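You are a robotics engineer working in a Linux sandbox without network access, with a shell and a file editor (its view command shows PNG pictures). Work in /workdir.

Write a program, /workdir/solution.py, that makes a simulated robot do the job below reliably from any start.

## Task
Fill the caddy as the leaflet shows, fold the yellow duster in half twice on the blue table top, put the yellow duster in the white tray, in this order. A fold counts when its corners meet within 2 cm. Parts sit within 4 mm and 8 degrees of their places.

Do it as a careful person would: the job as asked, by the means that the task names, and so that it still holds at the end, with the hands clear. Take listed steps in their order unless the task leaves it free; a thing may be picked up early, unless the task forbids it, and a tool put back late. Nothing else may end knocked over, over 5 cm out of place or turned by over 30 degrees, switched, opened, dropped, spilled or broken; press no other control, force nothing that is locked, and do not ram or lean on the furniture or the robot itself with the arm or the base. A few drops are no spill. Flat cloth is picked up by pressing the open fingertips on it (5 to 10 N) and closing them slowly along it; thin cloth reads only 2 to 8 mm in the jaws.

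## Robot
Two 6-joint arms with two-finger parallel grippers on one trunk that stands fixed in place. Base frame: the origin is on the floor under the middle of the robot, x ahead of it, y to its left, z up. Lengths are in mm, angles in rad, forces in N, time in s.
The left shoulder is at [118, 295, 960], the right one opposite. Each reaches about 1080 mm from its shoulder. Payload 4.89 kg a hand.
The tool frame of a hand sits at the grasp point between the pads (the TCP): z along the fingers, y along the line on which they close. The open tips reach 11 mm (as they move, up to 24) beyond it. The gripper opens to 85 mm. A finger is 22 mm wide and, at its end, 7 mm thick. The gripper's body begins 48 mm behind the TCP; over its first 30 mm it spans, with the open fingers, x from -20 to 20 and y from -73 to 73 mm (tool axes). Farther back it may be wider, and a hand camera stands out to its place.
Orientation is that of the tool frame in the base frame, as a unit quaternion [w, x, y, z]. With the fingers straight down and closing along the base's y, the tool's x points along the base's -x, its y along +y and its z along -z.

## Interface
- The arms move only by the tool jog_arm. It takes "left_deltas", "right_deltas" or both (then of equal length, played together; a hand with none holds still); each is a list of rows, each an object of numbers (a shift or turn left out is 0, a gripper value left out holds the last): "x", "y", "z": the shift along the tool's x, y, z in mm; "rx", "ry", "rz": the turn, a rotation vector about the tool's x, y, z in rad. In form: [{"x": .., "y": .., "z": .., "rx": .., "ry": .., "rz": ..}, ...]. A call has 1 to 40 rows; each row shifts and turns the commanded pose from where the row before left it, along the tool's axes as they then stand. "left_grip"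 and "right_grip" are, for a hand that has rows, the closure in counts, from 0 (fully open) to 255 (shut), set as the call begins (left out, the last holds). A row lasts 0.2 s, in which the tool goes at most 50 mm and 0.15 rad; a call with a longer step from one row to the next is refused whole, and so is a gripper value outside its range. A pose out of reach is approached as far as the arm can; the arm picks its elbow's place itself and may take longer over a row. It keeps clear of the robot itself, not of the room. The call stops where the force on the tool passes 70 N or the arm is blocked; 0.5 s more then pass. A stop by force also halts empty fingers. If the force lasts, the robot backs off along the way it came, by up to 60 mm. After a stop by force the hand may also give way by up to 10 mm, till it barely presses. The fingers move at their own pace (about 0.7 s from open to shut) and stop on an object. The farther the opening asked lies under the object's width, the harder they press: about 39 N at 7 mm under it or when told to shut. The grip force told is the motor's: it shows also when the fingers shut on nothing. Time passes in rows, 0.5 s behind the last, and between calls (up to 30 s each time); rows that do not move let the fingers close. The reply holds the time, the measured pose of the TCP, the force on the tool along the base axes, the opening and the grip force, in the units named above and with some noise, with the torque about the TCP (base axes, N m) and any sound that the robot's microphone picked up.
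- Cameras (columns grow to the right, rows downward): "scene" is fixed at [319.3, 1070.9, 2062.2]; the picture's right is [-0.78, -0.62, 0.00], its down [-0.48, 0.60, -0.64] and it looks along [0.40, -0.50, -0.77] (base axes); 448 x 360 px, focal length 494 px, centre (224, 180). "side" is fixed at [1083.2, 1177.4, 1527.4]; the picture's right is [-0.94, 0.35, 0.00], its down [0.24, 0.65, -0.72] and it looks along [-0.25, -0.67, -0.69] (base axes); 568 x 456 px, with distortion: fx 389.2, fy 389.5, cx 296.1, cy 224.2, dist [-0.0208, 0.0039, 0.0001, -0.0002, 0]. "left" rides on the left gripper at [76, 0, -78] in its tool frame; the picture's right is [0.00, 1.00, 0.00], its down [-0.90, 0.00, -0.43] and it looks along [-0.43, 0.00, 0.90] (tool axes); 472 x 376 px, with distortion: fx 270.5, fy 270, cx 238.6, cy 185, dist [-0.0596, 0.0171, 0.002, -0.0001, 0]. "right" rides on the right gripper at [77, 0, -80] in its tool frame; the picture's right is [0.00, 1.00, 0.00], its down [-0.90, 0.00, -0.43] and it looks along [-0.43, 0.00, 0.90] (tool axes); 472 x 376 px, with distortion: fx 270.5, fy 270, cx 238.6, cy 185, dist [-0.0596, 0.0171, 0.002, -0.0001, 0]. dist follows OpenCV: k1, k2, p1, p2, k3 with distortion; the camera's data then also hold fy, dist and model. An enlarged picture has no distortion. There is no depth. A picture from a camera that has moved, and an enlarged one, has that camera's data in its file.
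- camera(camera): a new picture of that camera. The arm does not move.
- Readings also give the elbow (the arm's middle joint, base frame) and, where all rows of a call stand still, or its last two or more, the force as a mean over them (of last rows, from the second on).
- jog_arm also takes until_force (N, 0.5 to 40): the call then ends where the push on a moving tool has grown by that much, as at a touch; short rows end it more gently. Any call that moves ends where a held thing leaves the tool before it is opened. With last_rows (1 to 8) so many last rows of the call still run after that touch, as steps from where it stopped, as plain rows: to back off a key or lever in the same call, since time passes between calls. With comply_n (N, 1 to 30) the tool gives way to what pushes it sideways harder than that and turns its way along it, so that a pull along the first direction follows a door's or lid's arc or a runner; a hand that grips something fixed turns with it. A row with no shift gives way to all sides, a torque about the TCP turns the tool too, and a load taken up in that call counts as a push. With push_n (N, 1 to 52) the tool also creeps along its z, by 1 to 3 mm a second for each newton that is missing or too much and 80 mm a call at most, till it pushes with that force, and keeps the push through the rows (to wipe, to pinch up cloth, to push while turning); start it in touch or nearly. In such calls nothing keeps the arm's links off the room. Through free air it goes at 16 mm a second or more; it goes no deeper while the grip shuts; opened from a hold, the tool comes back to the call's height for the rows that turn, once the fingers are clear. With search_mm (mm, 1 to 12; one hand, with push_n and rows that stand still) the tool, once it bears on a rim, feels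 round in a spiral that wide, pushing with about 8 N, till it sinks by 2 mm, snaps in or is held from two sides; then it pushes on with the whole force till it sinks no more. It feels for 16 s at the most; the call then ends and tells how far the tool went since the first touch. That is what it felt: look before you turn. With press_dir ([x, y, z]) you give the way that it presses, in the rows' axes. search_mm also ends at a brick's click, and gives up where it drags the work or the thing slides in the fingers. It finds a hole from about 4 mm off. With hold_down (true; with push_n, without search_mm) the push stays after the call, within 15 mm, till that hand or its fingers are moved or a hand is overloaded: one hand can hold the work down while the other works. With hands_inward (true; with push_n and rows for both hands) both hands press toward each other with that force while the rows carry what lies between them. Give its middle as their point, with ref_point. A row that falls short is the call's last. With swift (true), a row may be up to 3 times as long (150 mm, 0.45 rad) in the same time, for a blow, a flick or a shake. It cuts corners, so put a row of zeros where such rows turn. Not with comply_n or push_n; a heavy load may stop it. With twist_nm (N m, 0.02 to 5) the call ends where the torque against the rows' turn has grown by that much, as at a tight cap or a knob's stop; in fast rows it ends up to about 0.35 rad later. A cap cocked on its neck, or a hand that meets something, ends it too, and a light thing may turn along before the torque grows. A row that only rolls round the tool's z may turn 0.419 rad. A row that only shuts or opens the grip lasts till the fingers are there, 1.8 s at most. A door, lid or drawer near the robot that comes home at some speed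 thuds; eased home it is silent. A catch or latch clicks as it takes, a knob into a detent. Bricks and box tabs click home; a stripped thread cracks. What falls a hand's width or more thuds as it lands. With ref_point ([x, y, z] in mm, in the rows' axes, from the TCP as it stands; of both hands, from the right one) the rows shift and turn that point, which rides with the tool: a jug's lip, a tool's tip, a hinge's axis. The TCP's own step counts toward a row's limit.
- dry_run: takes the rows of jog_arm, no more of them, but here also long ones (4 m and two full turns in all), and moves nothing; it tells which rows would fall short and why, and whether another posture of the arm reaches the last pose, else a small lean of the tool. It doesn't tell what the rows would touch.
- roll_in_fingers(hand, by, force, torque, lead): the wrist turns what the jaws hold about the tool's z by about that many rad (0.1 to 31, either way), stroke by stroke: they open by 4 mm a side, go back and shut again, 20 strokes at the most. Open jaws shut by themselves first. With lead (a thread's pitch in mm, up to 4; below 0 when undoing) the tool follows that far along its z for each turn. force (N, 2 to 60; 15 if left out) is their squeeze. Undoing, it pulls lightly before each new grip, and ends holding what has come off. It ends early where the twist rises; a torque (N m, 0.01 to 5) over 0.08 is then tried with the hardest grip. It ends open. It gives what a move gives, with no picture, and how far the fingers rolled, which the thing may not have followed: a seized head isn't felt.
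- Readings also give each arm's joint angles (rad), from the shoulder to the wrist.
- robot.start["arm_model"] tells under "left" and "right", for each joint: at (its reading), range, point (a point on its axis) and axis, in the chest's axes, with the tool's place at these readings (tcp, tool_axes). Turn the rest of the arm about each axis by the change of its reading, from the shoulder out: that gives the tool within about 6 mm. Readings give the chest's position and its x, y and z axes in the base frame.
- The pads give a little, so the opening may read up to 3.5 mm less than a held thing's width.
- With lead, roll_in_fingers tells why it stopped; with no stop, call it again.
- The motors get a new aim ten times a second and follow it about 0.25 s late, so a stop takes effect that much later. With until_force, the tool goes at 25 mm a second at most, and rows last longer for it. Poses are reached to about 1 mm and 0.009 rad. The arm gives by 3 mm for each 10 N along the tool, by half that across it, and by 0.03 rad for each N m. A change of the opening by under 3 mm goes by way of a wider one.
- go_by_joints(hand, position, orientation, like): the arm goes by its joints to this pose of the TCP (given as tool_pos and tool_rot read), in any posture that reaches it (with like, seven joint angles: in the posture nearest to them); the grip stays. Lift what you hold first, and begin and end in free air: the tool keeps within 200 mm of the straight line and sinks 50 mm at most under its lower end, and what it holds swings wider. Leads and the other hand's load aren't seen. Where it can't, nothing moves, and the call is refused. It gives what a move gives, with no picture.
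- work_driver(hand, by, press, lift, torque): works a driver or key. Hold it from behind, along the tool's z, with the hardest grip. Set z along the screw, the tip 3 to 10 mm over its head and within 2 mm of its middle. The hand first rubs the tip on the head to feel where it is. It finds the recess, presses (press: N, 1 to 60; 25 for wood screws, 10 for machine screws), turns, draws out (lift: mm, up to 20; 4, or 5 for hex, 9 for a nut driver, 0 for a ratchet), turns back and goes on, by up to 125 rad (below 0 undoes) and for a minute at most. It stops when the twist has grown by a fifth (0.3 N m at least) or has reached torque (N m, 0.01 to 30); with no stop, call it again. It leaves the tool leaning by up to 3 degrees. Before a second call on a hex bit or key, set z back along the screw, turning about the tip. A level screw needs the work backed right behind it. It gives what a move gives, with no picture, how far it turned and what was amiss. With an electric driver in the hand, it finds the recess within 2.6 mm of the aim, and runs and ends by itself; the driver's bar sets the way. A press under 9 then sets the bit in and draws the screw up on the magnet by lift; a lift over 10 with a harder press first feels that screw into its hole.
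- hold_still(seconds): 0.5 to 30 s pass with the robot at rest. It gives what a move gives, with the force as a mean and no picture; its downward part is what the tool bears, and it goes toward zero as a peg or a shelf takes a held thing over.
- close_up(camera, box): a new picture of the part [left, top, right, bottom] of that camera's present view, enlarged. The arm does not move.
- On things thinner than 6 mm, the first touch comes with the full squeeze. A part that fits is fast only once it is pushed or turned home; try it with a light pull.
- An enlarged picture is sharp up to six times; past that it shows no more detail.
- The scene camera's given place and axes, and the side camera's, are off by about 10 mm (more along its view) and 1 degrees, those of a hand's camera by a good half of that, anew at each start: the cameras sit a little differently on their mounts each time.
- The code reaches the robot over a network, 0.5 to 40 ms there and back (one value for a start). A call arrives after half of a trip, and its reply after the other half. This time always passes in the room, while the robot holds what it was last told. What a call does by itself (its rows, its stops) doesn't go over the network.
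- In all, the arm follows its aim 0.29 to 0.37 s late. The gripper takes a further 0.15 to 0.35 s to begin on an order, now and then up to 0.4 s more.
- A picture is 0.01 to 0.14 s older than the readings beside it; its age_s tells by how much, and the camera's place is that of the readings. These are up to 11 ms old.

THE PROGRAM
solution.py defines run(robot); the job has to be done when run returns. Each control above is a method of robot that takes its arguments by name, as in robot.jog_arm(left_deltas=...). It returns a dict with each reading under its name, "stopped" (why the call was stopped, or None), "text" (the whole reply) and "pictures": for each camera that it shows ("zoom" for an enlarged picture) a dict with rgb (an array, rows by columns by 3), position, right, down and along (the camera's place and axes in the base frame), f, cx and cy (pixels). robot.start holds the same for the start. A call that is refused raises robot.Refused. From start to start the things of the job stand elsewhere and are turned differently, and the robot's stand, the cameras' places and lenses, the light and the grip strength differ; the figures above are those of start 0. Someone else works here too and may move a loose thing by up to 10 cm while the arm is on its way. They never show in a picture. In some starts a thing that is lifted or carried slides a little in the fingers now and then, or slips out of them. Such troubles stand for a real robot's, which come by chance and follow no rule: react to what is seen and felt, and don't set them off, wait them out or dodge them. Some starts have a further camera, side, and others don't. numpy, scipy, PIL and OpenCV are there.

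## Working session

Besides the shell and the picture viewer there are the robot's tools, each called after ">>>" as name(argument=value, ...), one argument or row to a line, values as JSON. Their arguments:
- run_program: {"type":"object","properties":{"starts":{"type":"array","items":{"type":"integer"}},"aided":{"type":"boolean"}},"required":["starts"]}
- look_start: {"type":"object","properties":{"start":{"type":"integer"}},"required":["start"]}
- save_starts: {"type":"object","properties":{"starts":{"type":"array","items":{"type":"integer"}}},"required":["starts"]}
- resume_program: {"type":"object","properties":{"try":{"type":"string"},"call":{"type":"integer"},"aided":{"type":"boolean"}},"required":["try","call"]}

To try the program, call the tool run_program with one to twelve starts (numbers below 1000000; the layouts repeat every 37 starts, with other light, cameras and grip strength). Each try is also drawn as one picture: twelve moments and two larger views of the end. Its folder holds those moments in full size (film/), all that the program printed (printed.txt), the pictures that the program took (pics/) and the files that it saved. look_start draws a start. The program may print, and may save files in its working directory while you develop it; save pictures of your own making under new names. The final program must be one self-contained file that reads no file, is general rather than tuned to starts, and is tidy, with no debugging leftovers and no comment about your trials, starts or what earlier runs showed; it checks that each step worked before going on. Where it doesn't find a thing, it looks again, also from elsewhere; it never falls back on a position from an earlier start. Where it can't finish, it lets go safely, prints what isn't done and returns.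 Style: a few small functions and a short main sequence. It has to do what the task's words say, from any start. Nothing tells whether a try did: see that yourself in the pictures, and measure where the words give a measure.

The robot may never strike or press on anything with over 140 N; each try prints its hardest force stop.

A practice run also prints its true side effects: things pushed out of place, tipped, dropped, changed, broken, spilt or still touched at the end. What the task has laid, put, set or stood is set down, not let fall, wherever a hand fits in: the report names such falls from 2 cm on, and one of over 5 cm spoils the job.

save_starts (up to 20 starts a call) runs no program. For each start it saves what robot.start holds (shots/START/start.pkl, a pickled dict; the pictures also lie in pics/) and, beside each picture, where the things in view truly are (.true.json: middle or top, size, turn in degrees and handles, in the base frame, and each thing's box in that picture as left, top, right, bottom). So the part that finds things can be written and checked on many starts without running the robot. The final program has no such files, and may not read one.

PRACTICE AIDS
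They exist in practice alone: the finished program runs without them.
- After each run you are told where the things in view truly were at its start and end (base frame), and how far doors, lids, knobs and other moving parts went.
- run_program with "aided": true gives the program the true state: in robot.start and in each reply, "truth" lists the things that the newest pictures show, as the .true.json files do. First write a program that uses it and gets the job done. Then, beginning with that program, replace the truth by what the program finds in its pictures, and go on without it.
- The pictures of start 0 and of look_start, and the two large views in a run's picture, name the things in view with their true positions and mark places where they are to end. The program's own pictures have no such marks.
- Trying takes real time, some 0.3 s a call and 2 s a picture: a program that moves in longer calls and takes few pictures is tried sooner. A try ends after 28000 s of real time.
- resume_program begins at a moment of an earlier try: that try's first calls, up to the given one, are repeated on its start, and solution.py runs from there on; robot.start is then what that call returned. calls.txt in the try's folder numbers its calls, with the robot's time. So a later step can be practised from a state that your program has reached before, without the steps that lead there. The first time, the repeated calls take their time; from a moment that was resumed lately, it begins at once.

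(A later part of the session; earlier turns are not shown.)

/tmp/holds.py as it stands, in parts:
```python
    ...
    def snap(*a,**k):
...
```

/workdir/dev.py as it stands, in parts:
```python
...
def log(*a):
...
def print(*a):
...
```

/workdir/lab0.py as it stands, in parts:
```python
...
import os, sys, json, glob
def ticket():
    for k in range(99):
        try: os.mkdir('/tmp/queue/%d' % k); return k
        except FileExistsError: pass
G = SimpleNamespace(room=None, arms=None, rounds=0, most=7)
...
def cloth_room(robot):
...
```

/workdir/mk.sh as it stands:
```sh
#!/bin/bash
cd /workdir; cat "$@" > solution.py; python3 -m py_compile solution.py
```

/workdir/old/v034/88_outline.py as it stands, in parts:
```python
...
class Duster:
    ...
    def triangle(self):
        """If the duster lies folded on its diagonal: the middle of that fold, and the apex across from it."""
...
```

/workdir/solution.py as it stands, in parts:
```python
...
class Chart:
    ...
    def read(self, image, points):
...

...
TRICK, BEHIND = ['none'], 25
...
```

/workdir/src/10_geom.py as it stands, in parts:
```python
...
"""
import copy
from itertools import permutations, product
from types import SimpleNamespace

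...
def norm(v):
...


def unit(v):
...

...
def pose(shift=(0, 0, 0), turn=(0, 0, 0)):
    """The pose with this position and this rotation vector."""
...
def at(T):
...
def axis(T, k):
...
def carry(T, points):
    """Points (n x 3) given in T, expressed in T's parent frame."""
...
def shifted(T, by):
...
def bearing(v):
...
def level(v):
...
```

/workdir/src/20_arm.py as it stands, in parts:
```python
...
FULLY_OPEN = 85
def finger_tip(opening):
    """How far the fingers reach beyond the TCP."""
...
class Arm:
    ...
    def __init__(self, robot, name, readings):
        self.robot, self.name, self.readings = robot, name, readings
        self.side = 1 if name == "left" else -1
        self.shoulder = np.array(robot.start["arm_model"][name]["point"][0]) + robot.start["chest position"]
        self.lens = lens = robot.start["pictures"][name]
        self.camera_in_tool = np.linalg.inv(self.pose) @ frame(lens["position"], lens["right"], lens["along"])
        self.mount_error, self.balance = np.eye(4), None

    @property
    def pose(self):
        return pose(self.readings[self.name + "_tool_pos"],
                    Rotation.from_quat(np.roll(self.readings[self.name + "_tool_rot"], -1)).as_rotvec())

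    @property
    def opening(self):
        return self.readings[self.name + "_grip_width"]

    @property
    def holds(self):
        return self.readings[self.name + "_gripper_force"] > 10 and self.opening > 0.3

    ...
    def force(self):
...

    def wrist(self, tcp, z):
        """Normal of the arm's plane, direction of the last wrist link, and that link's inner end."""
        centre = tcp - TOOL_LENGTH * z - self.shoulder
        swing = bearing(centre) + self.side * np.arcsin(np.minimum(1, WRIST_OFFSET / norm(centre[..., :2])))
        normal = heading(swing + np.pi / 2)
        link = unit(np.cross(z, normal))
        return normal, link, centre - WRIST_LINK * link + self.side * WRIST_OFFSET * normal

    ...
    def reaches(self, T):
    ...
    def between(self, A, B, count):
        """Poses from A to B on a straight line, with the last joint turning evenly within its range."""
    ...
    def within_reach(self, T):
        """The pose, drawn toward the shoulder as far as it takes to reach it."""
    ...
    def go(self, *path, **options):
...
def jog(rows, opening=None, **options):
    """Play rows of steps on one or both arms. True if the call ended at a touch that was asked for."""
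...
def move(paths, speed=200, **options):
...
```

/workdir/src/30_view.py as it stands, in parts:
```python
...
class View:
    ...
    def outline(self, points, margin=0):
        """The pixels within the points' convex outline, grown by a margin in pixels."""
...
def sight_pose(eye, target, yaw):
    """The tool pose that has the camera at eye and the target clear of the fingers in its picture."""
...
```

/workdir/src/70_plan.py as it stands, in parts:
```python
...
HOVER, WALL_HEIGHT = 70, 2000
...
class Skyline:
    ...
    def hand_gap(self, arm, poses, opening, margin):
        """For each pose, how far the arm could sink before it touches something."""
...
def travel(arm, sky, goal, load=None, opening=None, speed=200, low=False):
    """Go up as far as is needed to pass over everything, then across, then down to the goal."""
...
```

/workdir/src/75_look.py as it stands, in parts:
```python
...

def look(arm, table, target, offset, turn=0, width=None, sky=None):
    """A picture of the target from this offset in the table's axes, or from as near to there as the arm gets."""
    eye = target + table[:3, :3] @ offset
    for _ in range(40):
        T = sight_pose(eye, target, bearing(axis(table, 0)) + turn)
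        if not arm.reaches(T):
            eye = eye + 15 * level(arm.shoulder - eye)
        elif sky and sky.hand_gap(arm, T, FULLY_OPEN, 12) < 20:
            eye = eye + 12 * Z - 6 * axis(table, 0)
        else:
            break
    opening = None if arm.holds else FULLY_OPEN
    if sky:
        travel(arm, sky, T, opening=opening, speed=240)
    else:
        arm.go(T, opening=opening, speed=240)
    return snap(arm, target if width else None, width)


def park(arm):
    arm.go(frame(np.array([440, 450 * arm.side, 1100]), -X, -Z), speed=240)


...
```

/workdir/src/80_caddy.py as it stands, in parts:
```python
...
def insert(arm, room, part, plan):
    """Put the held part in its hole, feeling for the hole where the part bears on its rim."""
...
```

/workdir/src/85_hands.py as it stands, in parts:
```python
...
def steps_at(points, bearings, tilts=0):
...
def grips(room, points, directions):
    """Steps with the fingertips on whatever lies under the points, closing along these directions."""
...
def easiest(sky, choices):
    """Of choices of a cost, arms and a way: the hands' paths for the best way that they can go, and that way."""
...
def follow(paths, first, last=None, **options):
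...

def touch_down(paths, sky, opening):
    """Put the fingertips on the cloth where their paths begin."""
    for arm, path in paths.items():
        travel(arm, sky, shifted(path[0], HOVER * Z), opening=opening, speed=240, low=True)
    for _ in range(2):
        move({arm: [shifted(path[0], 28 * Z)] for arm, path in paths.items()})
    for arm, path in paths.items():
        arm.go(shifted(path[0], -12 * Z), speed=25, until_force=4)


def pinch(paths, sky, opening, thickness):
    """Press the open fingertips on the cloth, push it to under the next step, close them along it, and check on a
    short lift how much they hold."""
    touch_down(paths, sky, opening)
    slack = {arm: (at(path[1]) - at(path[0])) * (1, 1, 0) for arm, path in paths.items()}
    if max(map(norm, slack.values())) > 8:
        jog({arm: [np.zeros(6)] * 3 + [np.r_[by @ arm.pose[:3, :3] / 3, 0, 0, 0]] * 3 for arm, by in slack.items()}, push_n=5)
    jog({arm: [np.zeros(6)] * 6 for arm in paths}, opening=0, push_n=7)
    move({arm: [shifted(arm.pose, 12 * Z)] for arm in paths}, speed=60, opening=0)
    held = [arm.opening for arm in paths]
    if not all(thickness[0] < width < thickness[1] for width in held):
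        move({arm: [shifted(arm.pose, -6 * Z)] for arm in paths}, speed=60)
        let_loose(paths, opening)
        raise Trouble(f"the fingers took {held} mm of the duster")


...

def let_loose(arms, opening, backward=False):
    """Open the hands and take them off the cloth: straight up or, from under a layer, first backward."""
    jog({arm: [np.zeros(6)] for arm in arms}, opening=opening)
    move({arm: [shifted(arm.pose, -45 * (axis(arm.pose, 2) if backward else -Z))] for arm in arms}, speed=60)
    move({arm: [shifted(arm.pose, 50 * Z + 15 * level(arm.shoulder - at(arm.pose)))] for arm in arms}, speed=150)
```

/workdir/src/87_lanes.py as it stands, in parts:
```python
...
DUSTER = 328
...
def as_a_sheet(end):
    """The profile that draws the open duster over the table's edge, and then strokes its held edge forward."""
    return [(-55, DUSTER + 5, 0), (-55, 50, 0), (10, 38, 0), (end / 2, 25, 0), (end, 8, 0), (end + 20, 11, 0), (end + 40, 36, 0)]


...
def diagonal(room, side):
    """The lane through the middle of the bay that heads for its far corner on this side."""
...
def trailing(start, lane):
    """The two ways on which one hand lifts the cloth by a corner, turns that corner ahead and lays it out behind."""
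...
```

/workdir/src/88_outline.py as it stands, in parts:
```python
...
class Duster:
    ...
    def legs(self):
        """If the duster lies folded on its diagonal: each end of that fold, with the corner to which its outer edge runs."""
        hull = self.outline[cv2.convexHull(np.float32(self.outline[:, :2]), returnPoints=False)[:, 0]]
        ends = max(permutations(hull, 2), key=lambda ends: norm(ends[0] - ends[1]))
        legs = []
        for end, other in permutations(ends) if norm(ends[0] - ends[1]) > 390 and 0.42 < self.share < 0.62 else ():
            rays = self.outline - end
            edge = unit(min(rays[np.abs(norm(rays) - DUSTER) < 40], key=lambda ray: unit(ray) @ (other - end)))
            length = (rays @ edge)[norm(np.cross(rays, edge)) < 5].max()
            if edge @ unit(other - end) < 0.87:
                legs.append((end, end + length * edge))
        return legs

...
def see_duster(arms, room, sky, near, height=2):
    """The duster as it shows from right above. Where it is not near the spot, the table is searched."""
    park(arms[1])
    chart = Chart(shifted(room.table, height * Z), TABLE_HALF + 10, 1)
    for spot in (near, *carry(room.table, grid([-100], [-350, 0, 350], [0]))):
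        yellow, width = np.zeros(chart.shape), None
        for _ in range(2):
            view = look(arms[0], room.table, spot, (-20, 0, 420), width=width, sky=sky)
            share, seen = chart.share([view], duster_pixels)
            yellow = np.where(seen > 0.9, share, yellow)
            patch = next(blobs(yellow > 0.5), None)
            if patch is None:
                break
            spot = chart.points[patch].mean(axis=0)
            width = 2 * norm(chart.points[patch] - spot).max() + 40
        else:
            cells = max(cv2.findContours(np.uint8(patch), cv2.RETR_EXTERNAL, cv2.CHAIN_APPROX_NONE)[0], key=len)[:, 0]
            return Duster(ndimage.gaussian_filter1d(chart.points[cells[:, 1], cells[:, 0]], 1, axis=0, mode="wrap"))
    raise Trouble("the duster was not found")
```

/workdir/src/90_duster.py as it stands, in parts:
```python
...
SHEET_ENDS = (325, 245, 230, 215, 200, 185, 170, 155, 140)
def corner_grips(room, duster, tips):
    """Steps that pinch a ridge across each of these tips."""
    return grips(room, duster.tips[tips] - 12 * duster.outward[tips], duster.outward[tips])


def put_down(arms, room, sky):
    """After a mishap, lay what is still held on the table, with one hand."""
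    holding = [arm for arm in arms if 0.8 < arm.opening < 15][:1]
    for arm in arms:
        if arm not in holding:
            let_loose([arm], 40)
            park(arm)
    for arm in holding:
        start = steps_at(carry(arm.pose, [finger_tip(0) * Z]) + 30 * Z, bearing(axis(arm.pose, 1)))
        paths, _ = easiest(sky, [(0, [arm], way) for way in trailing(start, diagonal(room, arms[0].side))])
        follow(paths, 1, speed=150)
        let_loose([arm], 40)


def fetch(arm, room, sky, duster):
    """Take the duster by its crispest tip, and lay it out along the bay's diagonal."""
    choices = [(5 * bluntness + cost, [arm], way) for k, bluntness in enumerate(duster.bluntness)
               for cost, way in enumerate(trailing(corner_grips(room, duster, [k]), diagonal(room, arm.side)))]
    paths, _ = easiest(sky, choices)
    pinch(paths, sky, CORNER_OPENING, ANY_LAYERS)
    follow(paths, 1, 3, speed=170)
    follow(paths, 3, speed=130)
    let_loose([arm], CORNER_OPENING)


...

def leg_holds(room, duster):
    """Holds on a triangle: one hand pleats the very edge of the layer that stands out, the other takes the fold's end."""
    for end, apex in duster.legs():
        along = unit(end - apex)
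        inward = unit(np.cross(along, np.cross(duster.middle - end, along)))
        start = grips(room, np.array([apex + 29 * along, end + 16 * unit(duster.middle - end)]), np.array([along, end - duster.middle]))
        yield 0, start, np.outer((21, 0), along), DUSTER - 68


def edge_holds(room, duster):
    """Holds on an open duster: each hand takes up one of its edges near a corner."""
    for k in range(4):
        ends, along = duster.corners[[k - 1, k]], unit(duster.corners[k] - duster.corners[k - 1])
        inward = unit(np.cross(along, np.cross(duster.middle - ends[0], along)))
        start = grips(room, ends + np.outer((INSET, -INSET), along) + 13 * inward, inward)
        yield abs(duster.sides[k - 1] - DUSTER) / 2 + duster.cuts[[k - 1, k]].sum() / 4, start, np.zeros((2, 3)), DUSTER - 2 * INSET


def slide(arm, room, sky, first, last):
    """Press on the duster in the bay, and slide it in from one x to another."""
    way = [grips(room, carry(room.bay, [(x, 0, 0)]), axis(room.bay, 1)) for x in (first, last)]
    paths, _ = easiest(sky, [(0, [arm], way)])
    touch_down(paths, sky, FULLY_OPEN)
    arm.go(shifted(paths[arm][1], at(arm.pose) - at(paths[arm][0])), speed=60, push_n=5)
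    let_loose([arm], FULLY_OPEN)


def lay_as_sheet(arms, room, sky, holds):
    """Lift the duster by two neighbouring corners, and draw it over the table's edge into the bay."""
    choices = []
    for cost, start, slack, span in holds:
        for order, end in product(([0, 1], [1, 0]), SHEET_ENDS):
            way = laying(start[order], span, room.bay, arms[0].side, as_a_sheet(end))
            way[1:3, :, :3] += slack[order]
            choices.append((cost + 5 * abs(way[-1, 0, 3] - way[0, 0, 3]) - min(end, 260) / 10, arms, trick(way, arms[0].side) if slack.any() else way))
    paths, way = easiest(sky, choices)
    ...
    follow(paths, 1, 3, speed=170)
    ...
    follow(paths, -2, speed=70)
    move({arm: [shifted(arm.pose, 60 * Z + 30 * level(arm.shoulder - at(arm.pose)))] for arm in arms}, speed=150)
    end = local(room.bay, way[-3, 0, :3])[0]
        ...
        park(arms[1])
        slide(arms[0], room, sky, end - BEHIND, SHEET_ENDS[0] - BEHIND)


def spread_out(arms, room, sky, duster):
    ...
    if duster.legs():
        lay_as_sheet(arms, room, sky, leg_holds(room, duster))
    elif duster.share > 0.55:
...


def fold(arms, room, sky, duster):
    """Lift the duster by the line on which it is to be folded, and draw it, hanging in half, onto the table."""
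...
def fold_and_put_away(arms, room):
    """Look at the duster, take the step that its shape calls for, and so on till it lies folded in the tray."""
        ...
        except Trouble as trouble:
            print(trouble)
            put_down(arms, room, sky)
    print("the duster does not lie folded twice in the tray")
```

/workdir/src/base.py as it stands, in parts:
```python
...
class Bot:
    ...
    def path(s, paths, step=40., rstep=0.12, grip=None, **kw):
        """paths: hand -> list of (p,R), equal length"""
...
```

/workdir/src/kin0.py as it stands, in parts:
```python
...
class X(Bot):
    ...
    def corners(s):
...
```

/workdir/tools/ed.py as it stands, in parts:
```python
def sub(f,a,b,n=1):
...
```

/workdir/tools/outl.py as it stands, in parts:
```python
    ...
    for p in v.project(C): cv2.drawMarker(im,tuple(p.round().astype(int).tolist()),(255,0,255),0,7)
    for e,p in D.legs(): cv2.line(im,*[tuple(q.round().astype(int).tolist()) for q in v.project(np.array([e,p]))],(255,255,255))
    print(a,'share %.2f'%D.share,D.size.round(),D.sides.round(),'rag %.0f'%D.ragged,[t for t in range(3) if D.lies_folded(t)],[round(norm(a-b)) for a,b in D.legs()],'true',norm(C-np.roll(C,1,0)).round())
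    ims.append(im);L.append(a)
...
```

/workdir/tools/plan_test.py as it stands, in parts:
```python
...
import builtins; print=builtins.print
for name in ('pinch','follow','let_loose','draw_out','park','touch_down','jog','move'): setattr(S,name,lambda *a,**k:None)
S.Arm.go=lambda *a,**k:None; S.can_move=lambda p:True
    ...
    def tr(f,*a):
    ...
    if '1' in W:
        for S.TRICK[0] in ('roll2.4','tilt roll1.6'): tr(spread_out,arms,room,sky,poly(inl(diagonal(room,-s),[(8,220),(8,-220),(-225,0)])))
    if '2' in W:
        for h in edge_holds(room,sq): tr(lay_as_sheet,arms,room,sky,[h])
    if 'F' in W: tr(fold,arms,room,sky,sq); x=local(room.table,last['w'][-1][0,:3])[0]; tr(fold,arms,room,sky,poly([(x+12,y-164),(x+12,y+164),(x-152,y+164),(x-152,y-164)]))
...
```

View /workdir/view/a.png

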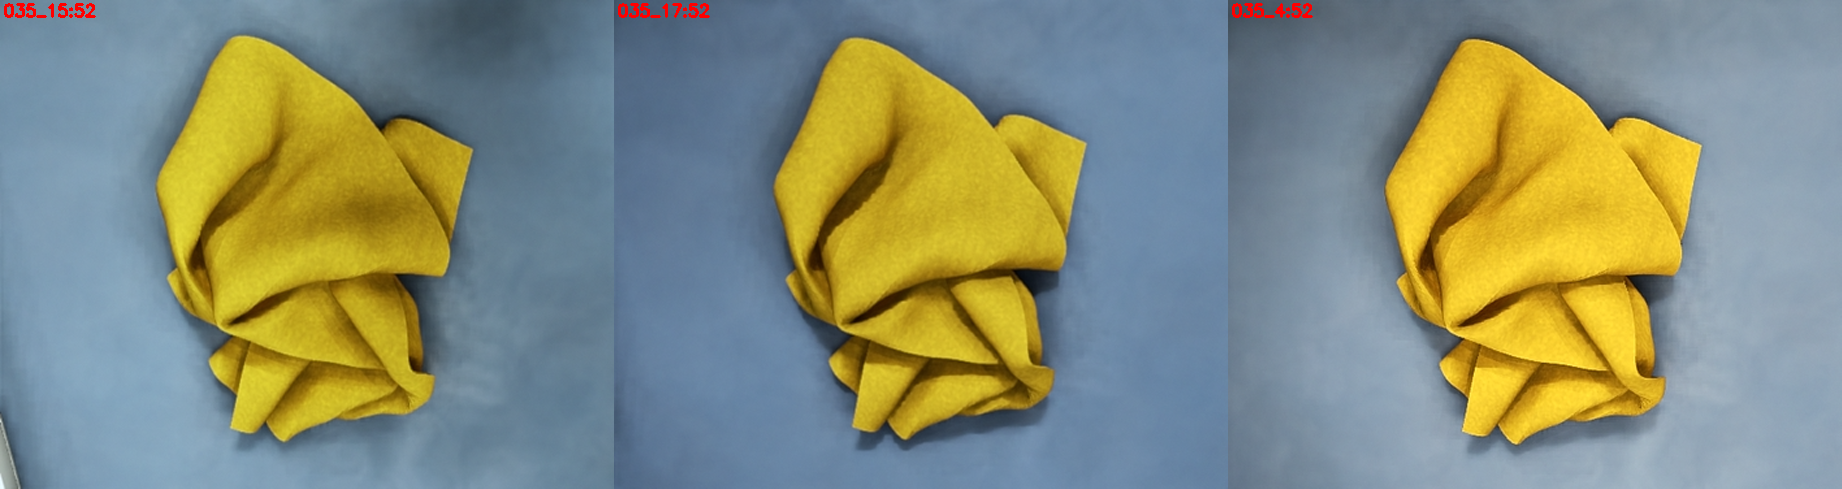

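```bash
cd /workdir && cat tools/ed.py && python3 - <<'E'
import sys; sys.path.insert(0,'tools')
from ed import *
E
python3 tools/calls.py 035_15 128 140 | cut -c1-220; cat tools/calls.py
```

```text
def sub(f,a,b,n=1):
    f='/workdir/'+f; s=open(f).read(); assert a in s,(f,a); open(f,'w').write(s.replace(a,b) if n==0 else s.replace(a,b,n))
def between(f,a,b,new):
    f='/workdir/'+f; s=open(f).read(); i=s.index(a); j=s.index(b,i+1) if b else len(s); open(f,'w').write(s[:i]+new+s[j:])
128 263.9 {'left': 2, 'right': 2}  l tip[-142.7   80.2   35.7] w70.5 g0 F[-1.5  0.5 -0.3] r tip[-129.9 -197.7   35.3] w70.0 g0 F[ 0.1 -0.7  0.4] 
129 266.3 {'left': 8, 'until_force': 4}  l tip[-141.9   80.5    1.6] w70.5 g1 F[-0.7 -1.   1.4] stopped in row 8 (left ha
130 268.6 {'right': 8, 'until_force': 4}  r tip[-129.7 -197.6    1.7] w70.3 g1 F[ 0.2 -1.1  0.8] stopped in row 8 (right h
131 275.2 {'left': 6, 'right': 6, 'left_grip': 255, 'right_grip': 255, 'push_n': 7}  l tip[-141.2   80.3    1.5] w3.8 g10 F[-1.7 -1.5  7.8] r tip[-129.5 -197.4    1.9] w5.2 g4 F[ 0.5 -0.3  6.1] 
132 277.0 {'left': 3, 'right': 3, 'left_grip': 255, 'right_grip': 255}  l tip[-141.7   80.5    9.6] w3.8 g9 F[-0.7 -0.5 -0.6] r tip[-130.3 -197.8    9. ] w2.6 g34 F[ 0.1 -0.3 -0.2] 
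133 282.6 {'left': 25, 'right': 25}  l tip[-375.3   99.6   49.4] w3.8 g9 F[0.2 0.7 0.8] r tip[-368.9 -176.2   50.5] w2.6 g35 F[ 0.8 -0.3  0.5] 
134 286.3 {'left': 15, 'right': 15}  l tip[-139.2  104.4   11.7] w3.8 g8 F[ 0.3 -0.2  0.2] r tip[-133.5 -170.9   15.3] w2.6 g35 F[0.5 0.7 0.9] 
135 287.7 {'left': 1, 'right': 1, 'left_grip': 189, 'right_grip': 189}  l tip[-138.7  104.7   11.9] w22.4 g0 F[-0.8  0.   0. ] r tip[-133.5 -170.8   15.6] w22.0 g0 F[-0.1  0.8 -0.3] 
136 289.3 {'left': 5, 'right': 5}  l tip[-113.8  105.3   49.3] w22.4 g0 F[ 0.8 -0.3  0.2] r tip[-117.7 -182.3   55.9] w22.0 g0 F[-0.3 -1.  -0.3] 
137 290.6 {'left': 3, 'right': 3}  l tip[-127.9  106.    99.1] w22.4 g0 F[ 0.3 -0.4 -0.1] r tip[-129.9 -189.9  106.6] w22.0 g0 F[-0.5 -0.1  0.7] 
138 295.2 {'right': 19}  r tip[-442.3 -699.6  335.5] w22.0 g0 F[ 0.9 -0.5 -0.1] 
139 299.9 {'left': 20, 'left_grip': 0}  l tip[-112.3  -33.2  317.6] w85.1 g0 F[-0.4  0.3 -0.8] 
140 300.9 {'seconds': 0.5}  l tip[-112.3  -33.2  317.6] w85.1 g0 F[-0.1 -0.2  0.2] r tip[-442.8 -700.   336.1] w22.0 g0 F[-0.1  0.9 -0.5] 
"""calls.py start a b : readings of calls a..b in the table frame"""
import sys; sys.path.insert(0,'/workdir/tools')
from cases import *
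from data import *
S=build(); use(S,globals()); np.set_printoptions(suppress=True,precision=1,linewidth=220)
def table_of(R):
    for n,k,r in R:
        for t in r.get('truth') or []:
            if t['name']=='blue table top': return facing_away(pose(t['top'],np.radians(t['yaw']+90)*Z))
if __name__=='__main__':
  n=sys.argv[1]; d=trydir(int(n)) if '_' not in n else '/workdir/runs/'+n.replace('_','_start')
  R=records(d); T=table_of(R)
  for k in range(int(sys.argv[2]),int(sys.argv[3])+1):
    name,kw,r=R[k]
    if 'left_tool_pos' not in r or name in('camera','close_up'): continue
    s=''
    for a in ('left','right'):
        if a+'_deltas' in kw or name!='jog_arm':
            P=pose(r[a+'_tool_pos'],Rotation.from_quat(np.roll(r[a+'_tool_rot'],-1)).as_rotvec()); w=r[a+'_grip_width']
            s+=' %s tip%s w%.1f g%.0f F%s'%(a[0],local(T,carry(P,[finger_tip(w)*Z])[0]),w,r[a+'_gripper_force'],np.array(r[a+'_ft_force']))
    print(k,'%.1f'%r['time_s'],{q.replace('_deltas',''):v for q,v in kw.items() if q!='press_dir'},s,(r.get('stopped') or '')[:25])
```

```bash
cd /workdir && mkdir -p old/v035 && cp src/*.py exp.py lab0.py old/v035/ && python3 - <<'E'
import sys; sys.path.insert(0,'tools')
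from ed import *
sub('src/20_arm.py','''    def wrist(self, tcp, z):''','''    @property
    def torque(self):
        return np.array(self.readings[self.name + "_ft_torque"])

    def wrist(self, tcp, z):''')
between('src/85_hands.py','def touch_down','def pinch','''def touch_down(paths, sky, opening):
    """Put the fingertips on the cloth where their paths begin, and tip each hand till both of them bear alike."""
    for arm, path in paths.items():
        travel(arm, sky, shifted(path[0], HOVER * Z), opening=opening, speed=240, low=True)
    for _ in range(2):
        move({arm: [shifted(path[0], 28 * Z)] for arm, path in paths.items()})
    unloaded = {arm: arm.torque for arm in paths}
    for arm, path in paths.items():
        arm.go(shifted(path[0], -12 * Z), speed=25, until_force=4)
    rows = {arm: [np.zeros(6)] * 4 for arm in paths}
    for _ in range(5 * (opening > 45)):
        jog(rows, push_n=8)
        ridges = {arm: np.cross(axis(arm.pose, 1), Z) for arm in paths}
        torques = {arm: (arm.torque - unloaded[arm]) @ ridge for arm, ridge in ridges.items()}
        log('  lev', *['%.2f/%.1f' % (t, a.force[2]) for a, t in torques.items()])
        if max(map(abs, torques.values())) < 0.04:
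            break
        for arm in paths:
            rows[arm] = [np.r_[0, 0, 0, LEVEL * torques[arm] * ridges[arm] @ arm.pose[:3, :3]], *rows[arm][1:]]


''')
between('src/85_hands.py','def let_loose',None,'''def let_loose(arms, opening, backward=False):
    """Open the hands and take them off the cloth: straight up or, from under a layer, first backward."""
    jog({arm: [np.zeros(6)] for arm in arms}, opening=opening)
    away = {arm: shifted(arm.pose, -45 * (axis(arm.pose, 2) if backward else -Z)) for arm in arms}
    move({arm: [arm.within_reach(T)] for arm, T in away.items()}, speed=60)
    lift_clear(arms)


def lift_clear(arms):
    move({arm: [arm.within_reach(shifted(arm.pose, 60 * Z + 15 * level(arm.shoulder - at(arm.pose))))] for arm in arms}, speed=150)
''')
sub('src/87_lanes.py','(10, 38, 0), (end / 2, 25, 0), (end, 8, 0), (end + 20, 11, 0), (end + 40, 36, 0)]','(10, 40, 0), (end - 50, 33, 0), (end, 8, 0), (end + 20, SWEEP, 0), (end + 40, 36, 0)]')
sub('src/88_outline.py','''each end of that fold, with the corner to which its outer edge runs."""''','''each end of that fold, its width, and the corner to which its edge runs."""''')
sub('src/88_outline.py','''                legs.append((end, end + length * edge))''','''                near = rays[norm(rays) < 45]
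                legs.append((end, norm(near[:, None] - near).max(), end + length * edge))''')
sub('src/88_outline.py','''view = look(arms[0], room.table, spot, (-20, 0, 420), width=width, sky=sky)''','''look(arms[0], room.table, spot - 45 * axis(room.table, 0), (15, 0, 470), sky=sky, snapping=False)
            view = snap(arms[0], spot if width else None, width)''')
sub('src/90_duster.py','for end, apex in duster.legs():','for end, width, apex in duster.legs():')
sub('src/90_duster.py','''        inward = unit(np.cross(along, np.cross(duster.middle - end, along)))
        start = grips(room, np.array([apex''','''        start = grips(room, np.array([apex''')
sub('src/90_duster.py','yield 0, start, np.outer((21, 0), along), DUSTER - 68','yield 2 * width, start, np.outer((21, 0), along), DUSTER - 68')
sub('src/90_duster.py','duster.tips[tips] - 12 *','duster.tips[tips] - 14 *')
between('src/90_duster.py','def edge_holds','def slide','''def edge_holds(room, duster):
    """Holds on an open duster: each hand takes up one of its edges near a corner, best the edge that trailed."""
    for k in range(4):
        ends, along = duster.corners[[k - 1, k]], unit(duster.corners[k] - duster.corners[k - 1])
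        inward = unit(np.cross(along, np.cross(duster.middle - ends[0], along)))
        start = grips(room, ends + np.outer((EDGE_INSET, -EDGE_INSET), along) + 13 * inward, inward)
        yield -30 * inward @ axis(room.bay, 0), start, np.zeros((2, 3)), DUSTER - 2 * EDGE_INSET


''')
sub('src/90_duster.py','''            choices.append((cost + 5 * abs(way[-1, 0, 3] - way[0, 0, 3]) - min(end, 260) / 10, arms, trick(way, arms[0].side) if slack.any() else way))''',
'''            choices.append((cost - min(end, 260) / 10, arms, trick(way, order) if slack.any() else way))''')
sub('src/90_duster.py','''    move({arm: [shifted(arm.pose, 60 * Z + 30 * level(arm.shoulder - at(arm.pose)))] for arm in arms}, speed=150)''','''    lift_clear(arms)''')
sub('src/90_duster.py','end - BEHIND, SHEET_ENDS[0] - BEHIND','end - 70, SHEET_ENDS[0] - 70')
between('src/90_duster.py','def put_down','def fetch','''def put_down(arms, room, sky):
    """After a mishap, lay what is still held on the table, with one hand."""
    holding = [arm for arm in arms if 0.8 < arm.opening < 15][:1]
    let_loose([arm for arm in arms if arm not in holding], 40)
    for arm in holding:
        start = steps_at(carry(arm.pose, [finger_tip(0) * Z]) + 30 * Z, bearing(axis(arm.pose, 1)))
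        lift_clear([arm])
        park(arms[arm is arms[0]])
        lanes = diagonal(room, arm.side), room.bay @ pose((90, -60 * arm.side, 0), arm.side * np.pi / 2 * Z)
        paths, _ = easiest(sky, [(9 * k, [arm], way) for k, lane in enumerate(lanes) for way in trailing(start, lane)])
        follow(paths, 1, speed=150)
        let_loose([arm], 40)


''')
sub('src/90_duster.py','''            print(trouble)
            put_down(arms, room, sky)''','''            print(trouble)
            with suppress(Trouble):
                put_down(arms, room, sky)''')
sub('src/10_geom.py','import copy\n','import copy\nfrom contextlib import suppress\n')
# look split in two
between('src/75_look.py','def look(','def park','''def go_to_look(arm, table, target, offset, turn=0, sky=None):
    """Aim the camera at the target from this offset in the table's axes, or from as near to there as the arm gets."""
    eye = target + table[:3, :3] @ offset
    for _ in range(40):
        T = sight_pose(eye, target, bearing(axis(table, 0)) + turn)
        if not arm.reaches(T):
            eye = eye + 15 * level(arm.shoulder - eye)
        elif sky and sky.hand_gap(arm, T, FULLY_OPEN, 12) < 20:
            eye = eye + 12 * Z - 6 * axis(table, 0)
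        else:
            break
    opening = None if arm.holds else FULLY_OPEN
    if sky:
        travel(arm, sky, T, opening=opening, speed=240)
    else:
        arm.go(T, opening=opening, speed=240)


def look(arm, table, target, offset, turn=0, width=None, sky=None):
    go_to_look(arm, table, target, offset, turn, sky)
    return snap(arm, target if width else None, width)


''')
sub('src/88_outline.py','look(arms[0], room.table, spot - 45 * axis(room.table, 0), (15, 0, 470), sky=sky, snapping=False)','go_to_look(arms[0], room.table, spot - 45 * axis(room.table, 0), (15, 0, 470), sky=sky)')
sub('tools/outl.py','for e,p in D.legs()','for e,_,p in D.legs()'); sub('tools/outl.py','for a,b in D.legs()','for a,_,b in D.legs()')
E
cat > exp.py <<'E'

_MOST = 4
TRICK, EDGE_INSET, SWEEP, LEVEL = ['none'], 23, 5, 0.045
def trick(way, order):
    kind = TRICK[0]; way = way.copy()
    if 'tilt' in kind:
        s = way[5].copy(); m = s[:, :3].mean(axis=0); half = norm(s[0, :3] - m)
        def tilted(a): return np.c_[m + (s[:, :3] - m) * np.cos(a) + np.outer(np.array((1, -1))[order], Z) * half * np.sin(a), s[:, 3:]]
        way = np.r_[way[:6], [tilted(0.4), tilted(0.8), tilted(0.4), tilted(0)], way[6:]]
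    return way
def _run(robot):
    global EDGE_INSET
    arms, room = cloth_room(robot)
    k = ticket(arms[0].name); G.most = 9; TRICK[0] = ('none', 'tilt')[k % 2]; EDGE_INSET = (23, 45)[(k + 1) // 2 % 2]; log('variant', k, TRICK, EDGE_INSET)
    fold_and_put_away(arms, room)
E
python3 - <<'E'
import sys; sys.path.insert(0,'/workdir/tools')
from ed import *
sub('lab0.py','''def ticket():
    for k in range(99):
        try: os.mkdir('/tmp/queue/%d' % k); return k''','''def ticket(name=''):
    for k in range(99):
        try: os.mkdir('/tmp/queue/%s%d' % (name, k)); return k''')
sub('tools/plan_test.py',"('roll2.4','tilt roll1.6')","('none','tilt')")
sub('tools/plan_test.py',"[(8,220),(8,-220),(-225,0)]","[(8,220*s),(8,-205*s),(-12,-222*s),(-228,-6*s)]")
sub('tools/plan_test.py',"for h in edge_holds(room,sq): tr(lay_as_sheet,arms,room,sky,[h])","tr(lay_as_sheet,arms,room,sky,edge_holds(room,sq))")
sub('tools/plan_test.py',"'touch_down','jog','move')","'touch_down','jog','move','lift_clear')")
E
OFFLINE=1 python3 tools/plan_test.py 12 15 20 17 6 4 9 12
```

```text
15 l y-32 5s  | lr 27,110 -255,124>60,98 60,-162 [16, 33] | lr 27,110 -255,124>60,98 60,-162 [16, 33] | lr -272,109 -272,-173>60,109 60,-173 [0, 26]
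20 l y-24 6s  | lr 27,118 -255,132>-20,106 -20,-154 [21, 42] | l -130,-24>-50,-24 [0] | lr 27,118 -255,132>-20,106 -20,-154 [21, 42] | l -130,-24>-50,-24 [0] | lr -272,117 -272,-165>-20,117 -20,-165 [0, 21] | l -130,-24>-50,-24 [0]
17 r y-31 5s  | rl 27,-174 -255,-188>-80,-162 -80,98 [10, 45] | r -190,-32>-50,-32 [0] | rl 27,-174 -255,-188>-80,-162 -80,98 [10, 45] | r -190,-32>-50,-32 [0] | rl -272,-173 -272,109>-80,-173 -80,109 [0, 45] | r -190,-32>-50,-32 [0]
6 r y-31 5s  | rl -284,-160 -276,102>-125,-162 -125,98 [0, 46] | r -235,-32>-50,-32 [0] | rl -284,-160 -276,102>-125,-162 -125,98 [0, 46] | r -235,-32>-50,-32 [0] | rl 20,119 -262,119>-125,-173 -125,109 [0, 45] | r -235,-32>-50,-32 [0]
4 r y-31 6s  | rl -284,-160 -276,102>-80,-162 -80,98 [0, 46] | r -190,-32>-50,-32 [0] | rl -284,-160 -276,102>-80,-162 -80,98 [0, 46] | r -190,-32>-50,-32 [0] | rl -272,-173 -272,109>-80,-173 -80,109 [7, 45] | r -190,-32>-50,-32 [0]
9 r y-31 6s  | rl -284,-160 -276,102>-80,-162 -80,98 [0, 46] | r -190,-32>-50,-32 [0] | rl -284,-160 -276,102>-80,-162 -80,98 [0, 46] | r -190,-32>-50,-32 [0] | rl -272,-173 -272,109>-80,-173 -80,109 [7, 45] | r -190,-32>-50,-32 [0]
12 r y-28 5s  | rl -284,-156 -276,106>-80,-158 -80,102 [0, 41] | r -190,-28>-50,-28 [0] | rl -284,-156 -276,106>-80,-158 -80,102 [0, 41] | r -190,-28>-50,-28 [0] | rl -272,-169 -272,113>-80,-169 -80,113 [0, 45] | r -190,-28>-50,-28 [0]
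```

```bash
cd /workdir && python3 - <<'E'
import sys; sys.path.insert(0,'tools')
from ed import *
between('src/90_duster.py','def leg_holds','def edge_holds','''def leg_holds(room, duster):
    """Holds on a triangle. Along the leg to its sharper end one layer stands out: one hand takes the very edge of that
    near the apex, the other takes an end of the fold."""
    legs = sorted(duster.legs(), key=lambda leg: leg[1])
    apex, along = legs[0][2], unit(legs[0][0] - legs[0][2])
    for (end, _, corner), inset, slack, span in zip(legs, (29, 13), (21, 0), (DUSTER - 68, DUSTER - 25)):
        start = grips(room, np.array([apex + inset * along, end + 16 * unit(duster.middle - end)]), np.array([along, end - duster.middle]))
        slack = np.outer((slack, 0), along)
        if inset == 13 and 'pleat' in TRICK[0]:
            u = unit(corner - end); n = unit(np.cross(u, np.cross(duster.middle - end, u)))
            near = duster.outline[np.abs((duster.outline - end) @ u - 50) < 3]
            start[1], slack[1], span = grips(room, near[[np.argmin(near @ n)]], u)[0], 21 * u, DUSTER - 70
        yield 10 * (inset == 13), start, slack, span


''')
sub('src/90_duster.py','def lay_as_sheet(arms, room, sky, holds):','def lay_as_sheet(arms, room, sky, holds, sway=False):')
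sub('src/90_duster.py','if slack.any() else way','if sway else way')
sub('src/90_duster.py','leg_holds(room, duster))','leg_holds(room, duster), sway=True)')
sub('tools/plan_test.py',"('none','tilt')","('pleat','tilt')")
sub('tools/plan_test.py',"[(8,220*s),(8,-205*s),(-12,-222*s),(-228,-6*s)]","[(8,-220),(8,205),(-12,222),(-228,6)]")
sub('exp.py',"TRICK[0] = ('none', 'tilt')[k % 2]; EDGE_INSET = (23, 45)[(k + 1) // 2 % 2]","TRICK[0] = (('none', 'tilt') * 3 if arms[0].side > 0 else ('pleat', 'tilt', 'pleat', 'none', 'pleat tilt', 'tilt'))[k % 6]; EDGE_INSET = (23, 45)[(k + 1) // 2 % 2]")
E
OFFLINE=1 python3 tools/plan_test.py 1 15 20 17 6 4 9 12 5 16 18 27 28 30
```

```text
15 l y-32 4s  | lr -275,104 -261,-178>60,98 60,-162 [0, 26] | lr -275,104 -261,-178>60,98 60,-162 [0, 26]
20 l y-24 3s  | lr -275,112 -261,-170>-20,106 -20,-154 [0, 21] | l -130,-24>-50,-24 [0] | lr -275,112 -261,-170>-20,106 -20,-154 [0, 21] | l -130,-24>-50,-24 [0]
17 r y-31 3s  | rl 27,-174 -255,-188>-80,-162 -80,98 [10, 45] | r -190,-32>-50,-32 [0] | rl 27,-174 -255,-188>-80,-162 -80,98 [10, 45] | r -190,-32>-50,-32 [0]
6 r y-31 3s  | rl -271,-189 -284,69>-125,-161 -125,97 [0, 45] | r -235,-32>-50,-32 [0] | rl -271,-189 -276,102>-125,-183 -125,120 [0, 41] | r -235,-32>-50,-32 [0]
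4 r y-31 4s  | rl -271,-189 -284,69>-80,-161 -80,97 [0, 45] | r -190,-32>-50,-32 [0] | rl -271,-189 -276,102>-80,-183 -80,120 [7, 41] | r -190,-32>-50,-32 [0]
9 r y-31 3s  | rl -271,-189 -284,69>-80,-161 -80,97 [0, 45] | r -190,-32>-50,-32 [0] | rl -271,-189 -276,102>-80,-183 -80,120 [7, 41] | r -190,-32>-50,-32 [0]
12 r y-28 3s  | rl -271,-185 -284,73>-80,-157 -80,101 [0, 45] | r -190,-28>-50,-28 [0] | rl -271,-185 -276,106>-80,-180 -80,124 [7, 41] | r -190,-28>-50,-28 [0]
5 r y-31 3s  | rl 27,-174 -255,-188>-80,-162 -80,98 [7, 45] | r -190,-32>-50,-32 [0] | rl 27,-174 -255,-188>-80,-162 -80,98 [7, 45] | r -190,-32>-50,-32 [0]
16 r y-31 3s  | rl 27,-174 -255,-188>-80,-162 -80,98 [10, 45] | r -190,-32>-50,-32 [0] | rl 27,-174 -255,-188>-80,-162 -80,98 [10, 45] | r -190,-32>-50,-32 [0]
18 r y-31 4s  | rl -271,-189 -284,69>-80,-161 -80,97 [0, 45] | r -190,-32>-50,-32 [0] | rl -271,-189 -276,102>-80,-183 -80,120 [7, 41] | r -190,-32>-50,-32 [0]
27 r y-31 4s  | rl -271,-189 -284,69>-80,-161 -80,97 [0, 45] | r -190,-32>-50,-32 [0] | rl -271,-189 -276,102>-80,-183 -80,120 [7, 41] | r -190,-32>-50,-32 [0]
28 r y-31 3s  | rl 27,-174 -255,-188>-80,-162 -80,98 [7, 45] | r -190,-32>-50,-32 [0] | rl 27,-174 -255,-188>-80,-162 -80,98 [7, 45] | r -190,-32>-50,-32 [0]
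30 r y-31 3s  | rl 27,-174 -255,-188>-80,-162 -80,98 [10, 45] | r -190,-32>-50,-32 [0] | rl 27,-174 -255,-188>-80,-162 -80,98 [10, 45] | r -190,-32>-50,-32 [0]
```

```bash
cd /workdir && ./mk.sh src/[0-9]*.py dev.py lab0.py exp.py; rm -rf /tmp/queue; mkdir /tmp/queue; python3 -c "import ast;ast.parse(open('solution.py').read())"
```

```text
(no output)
```

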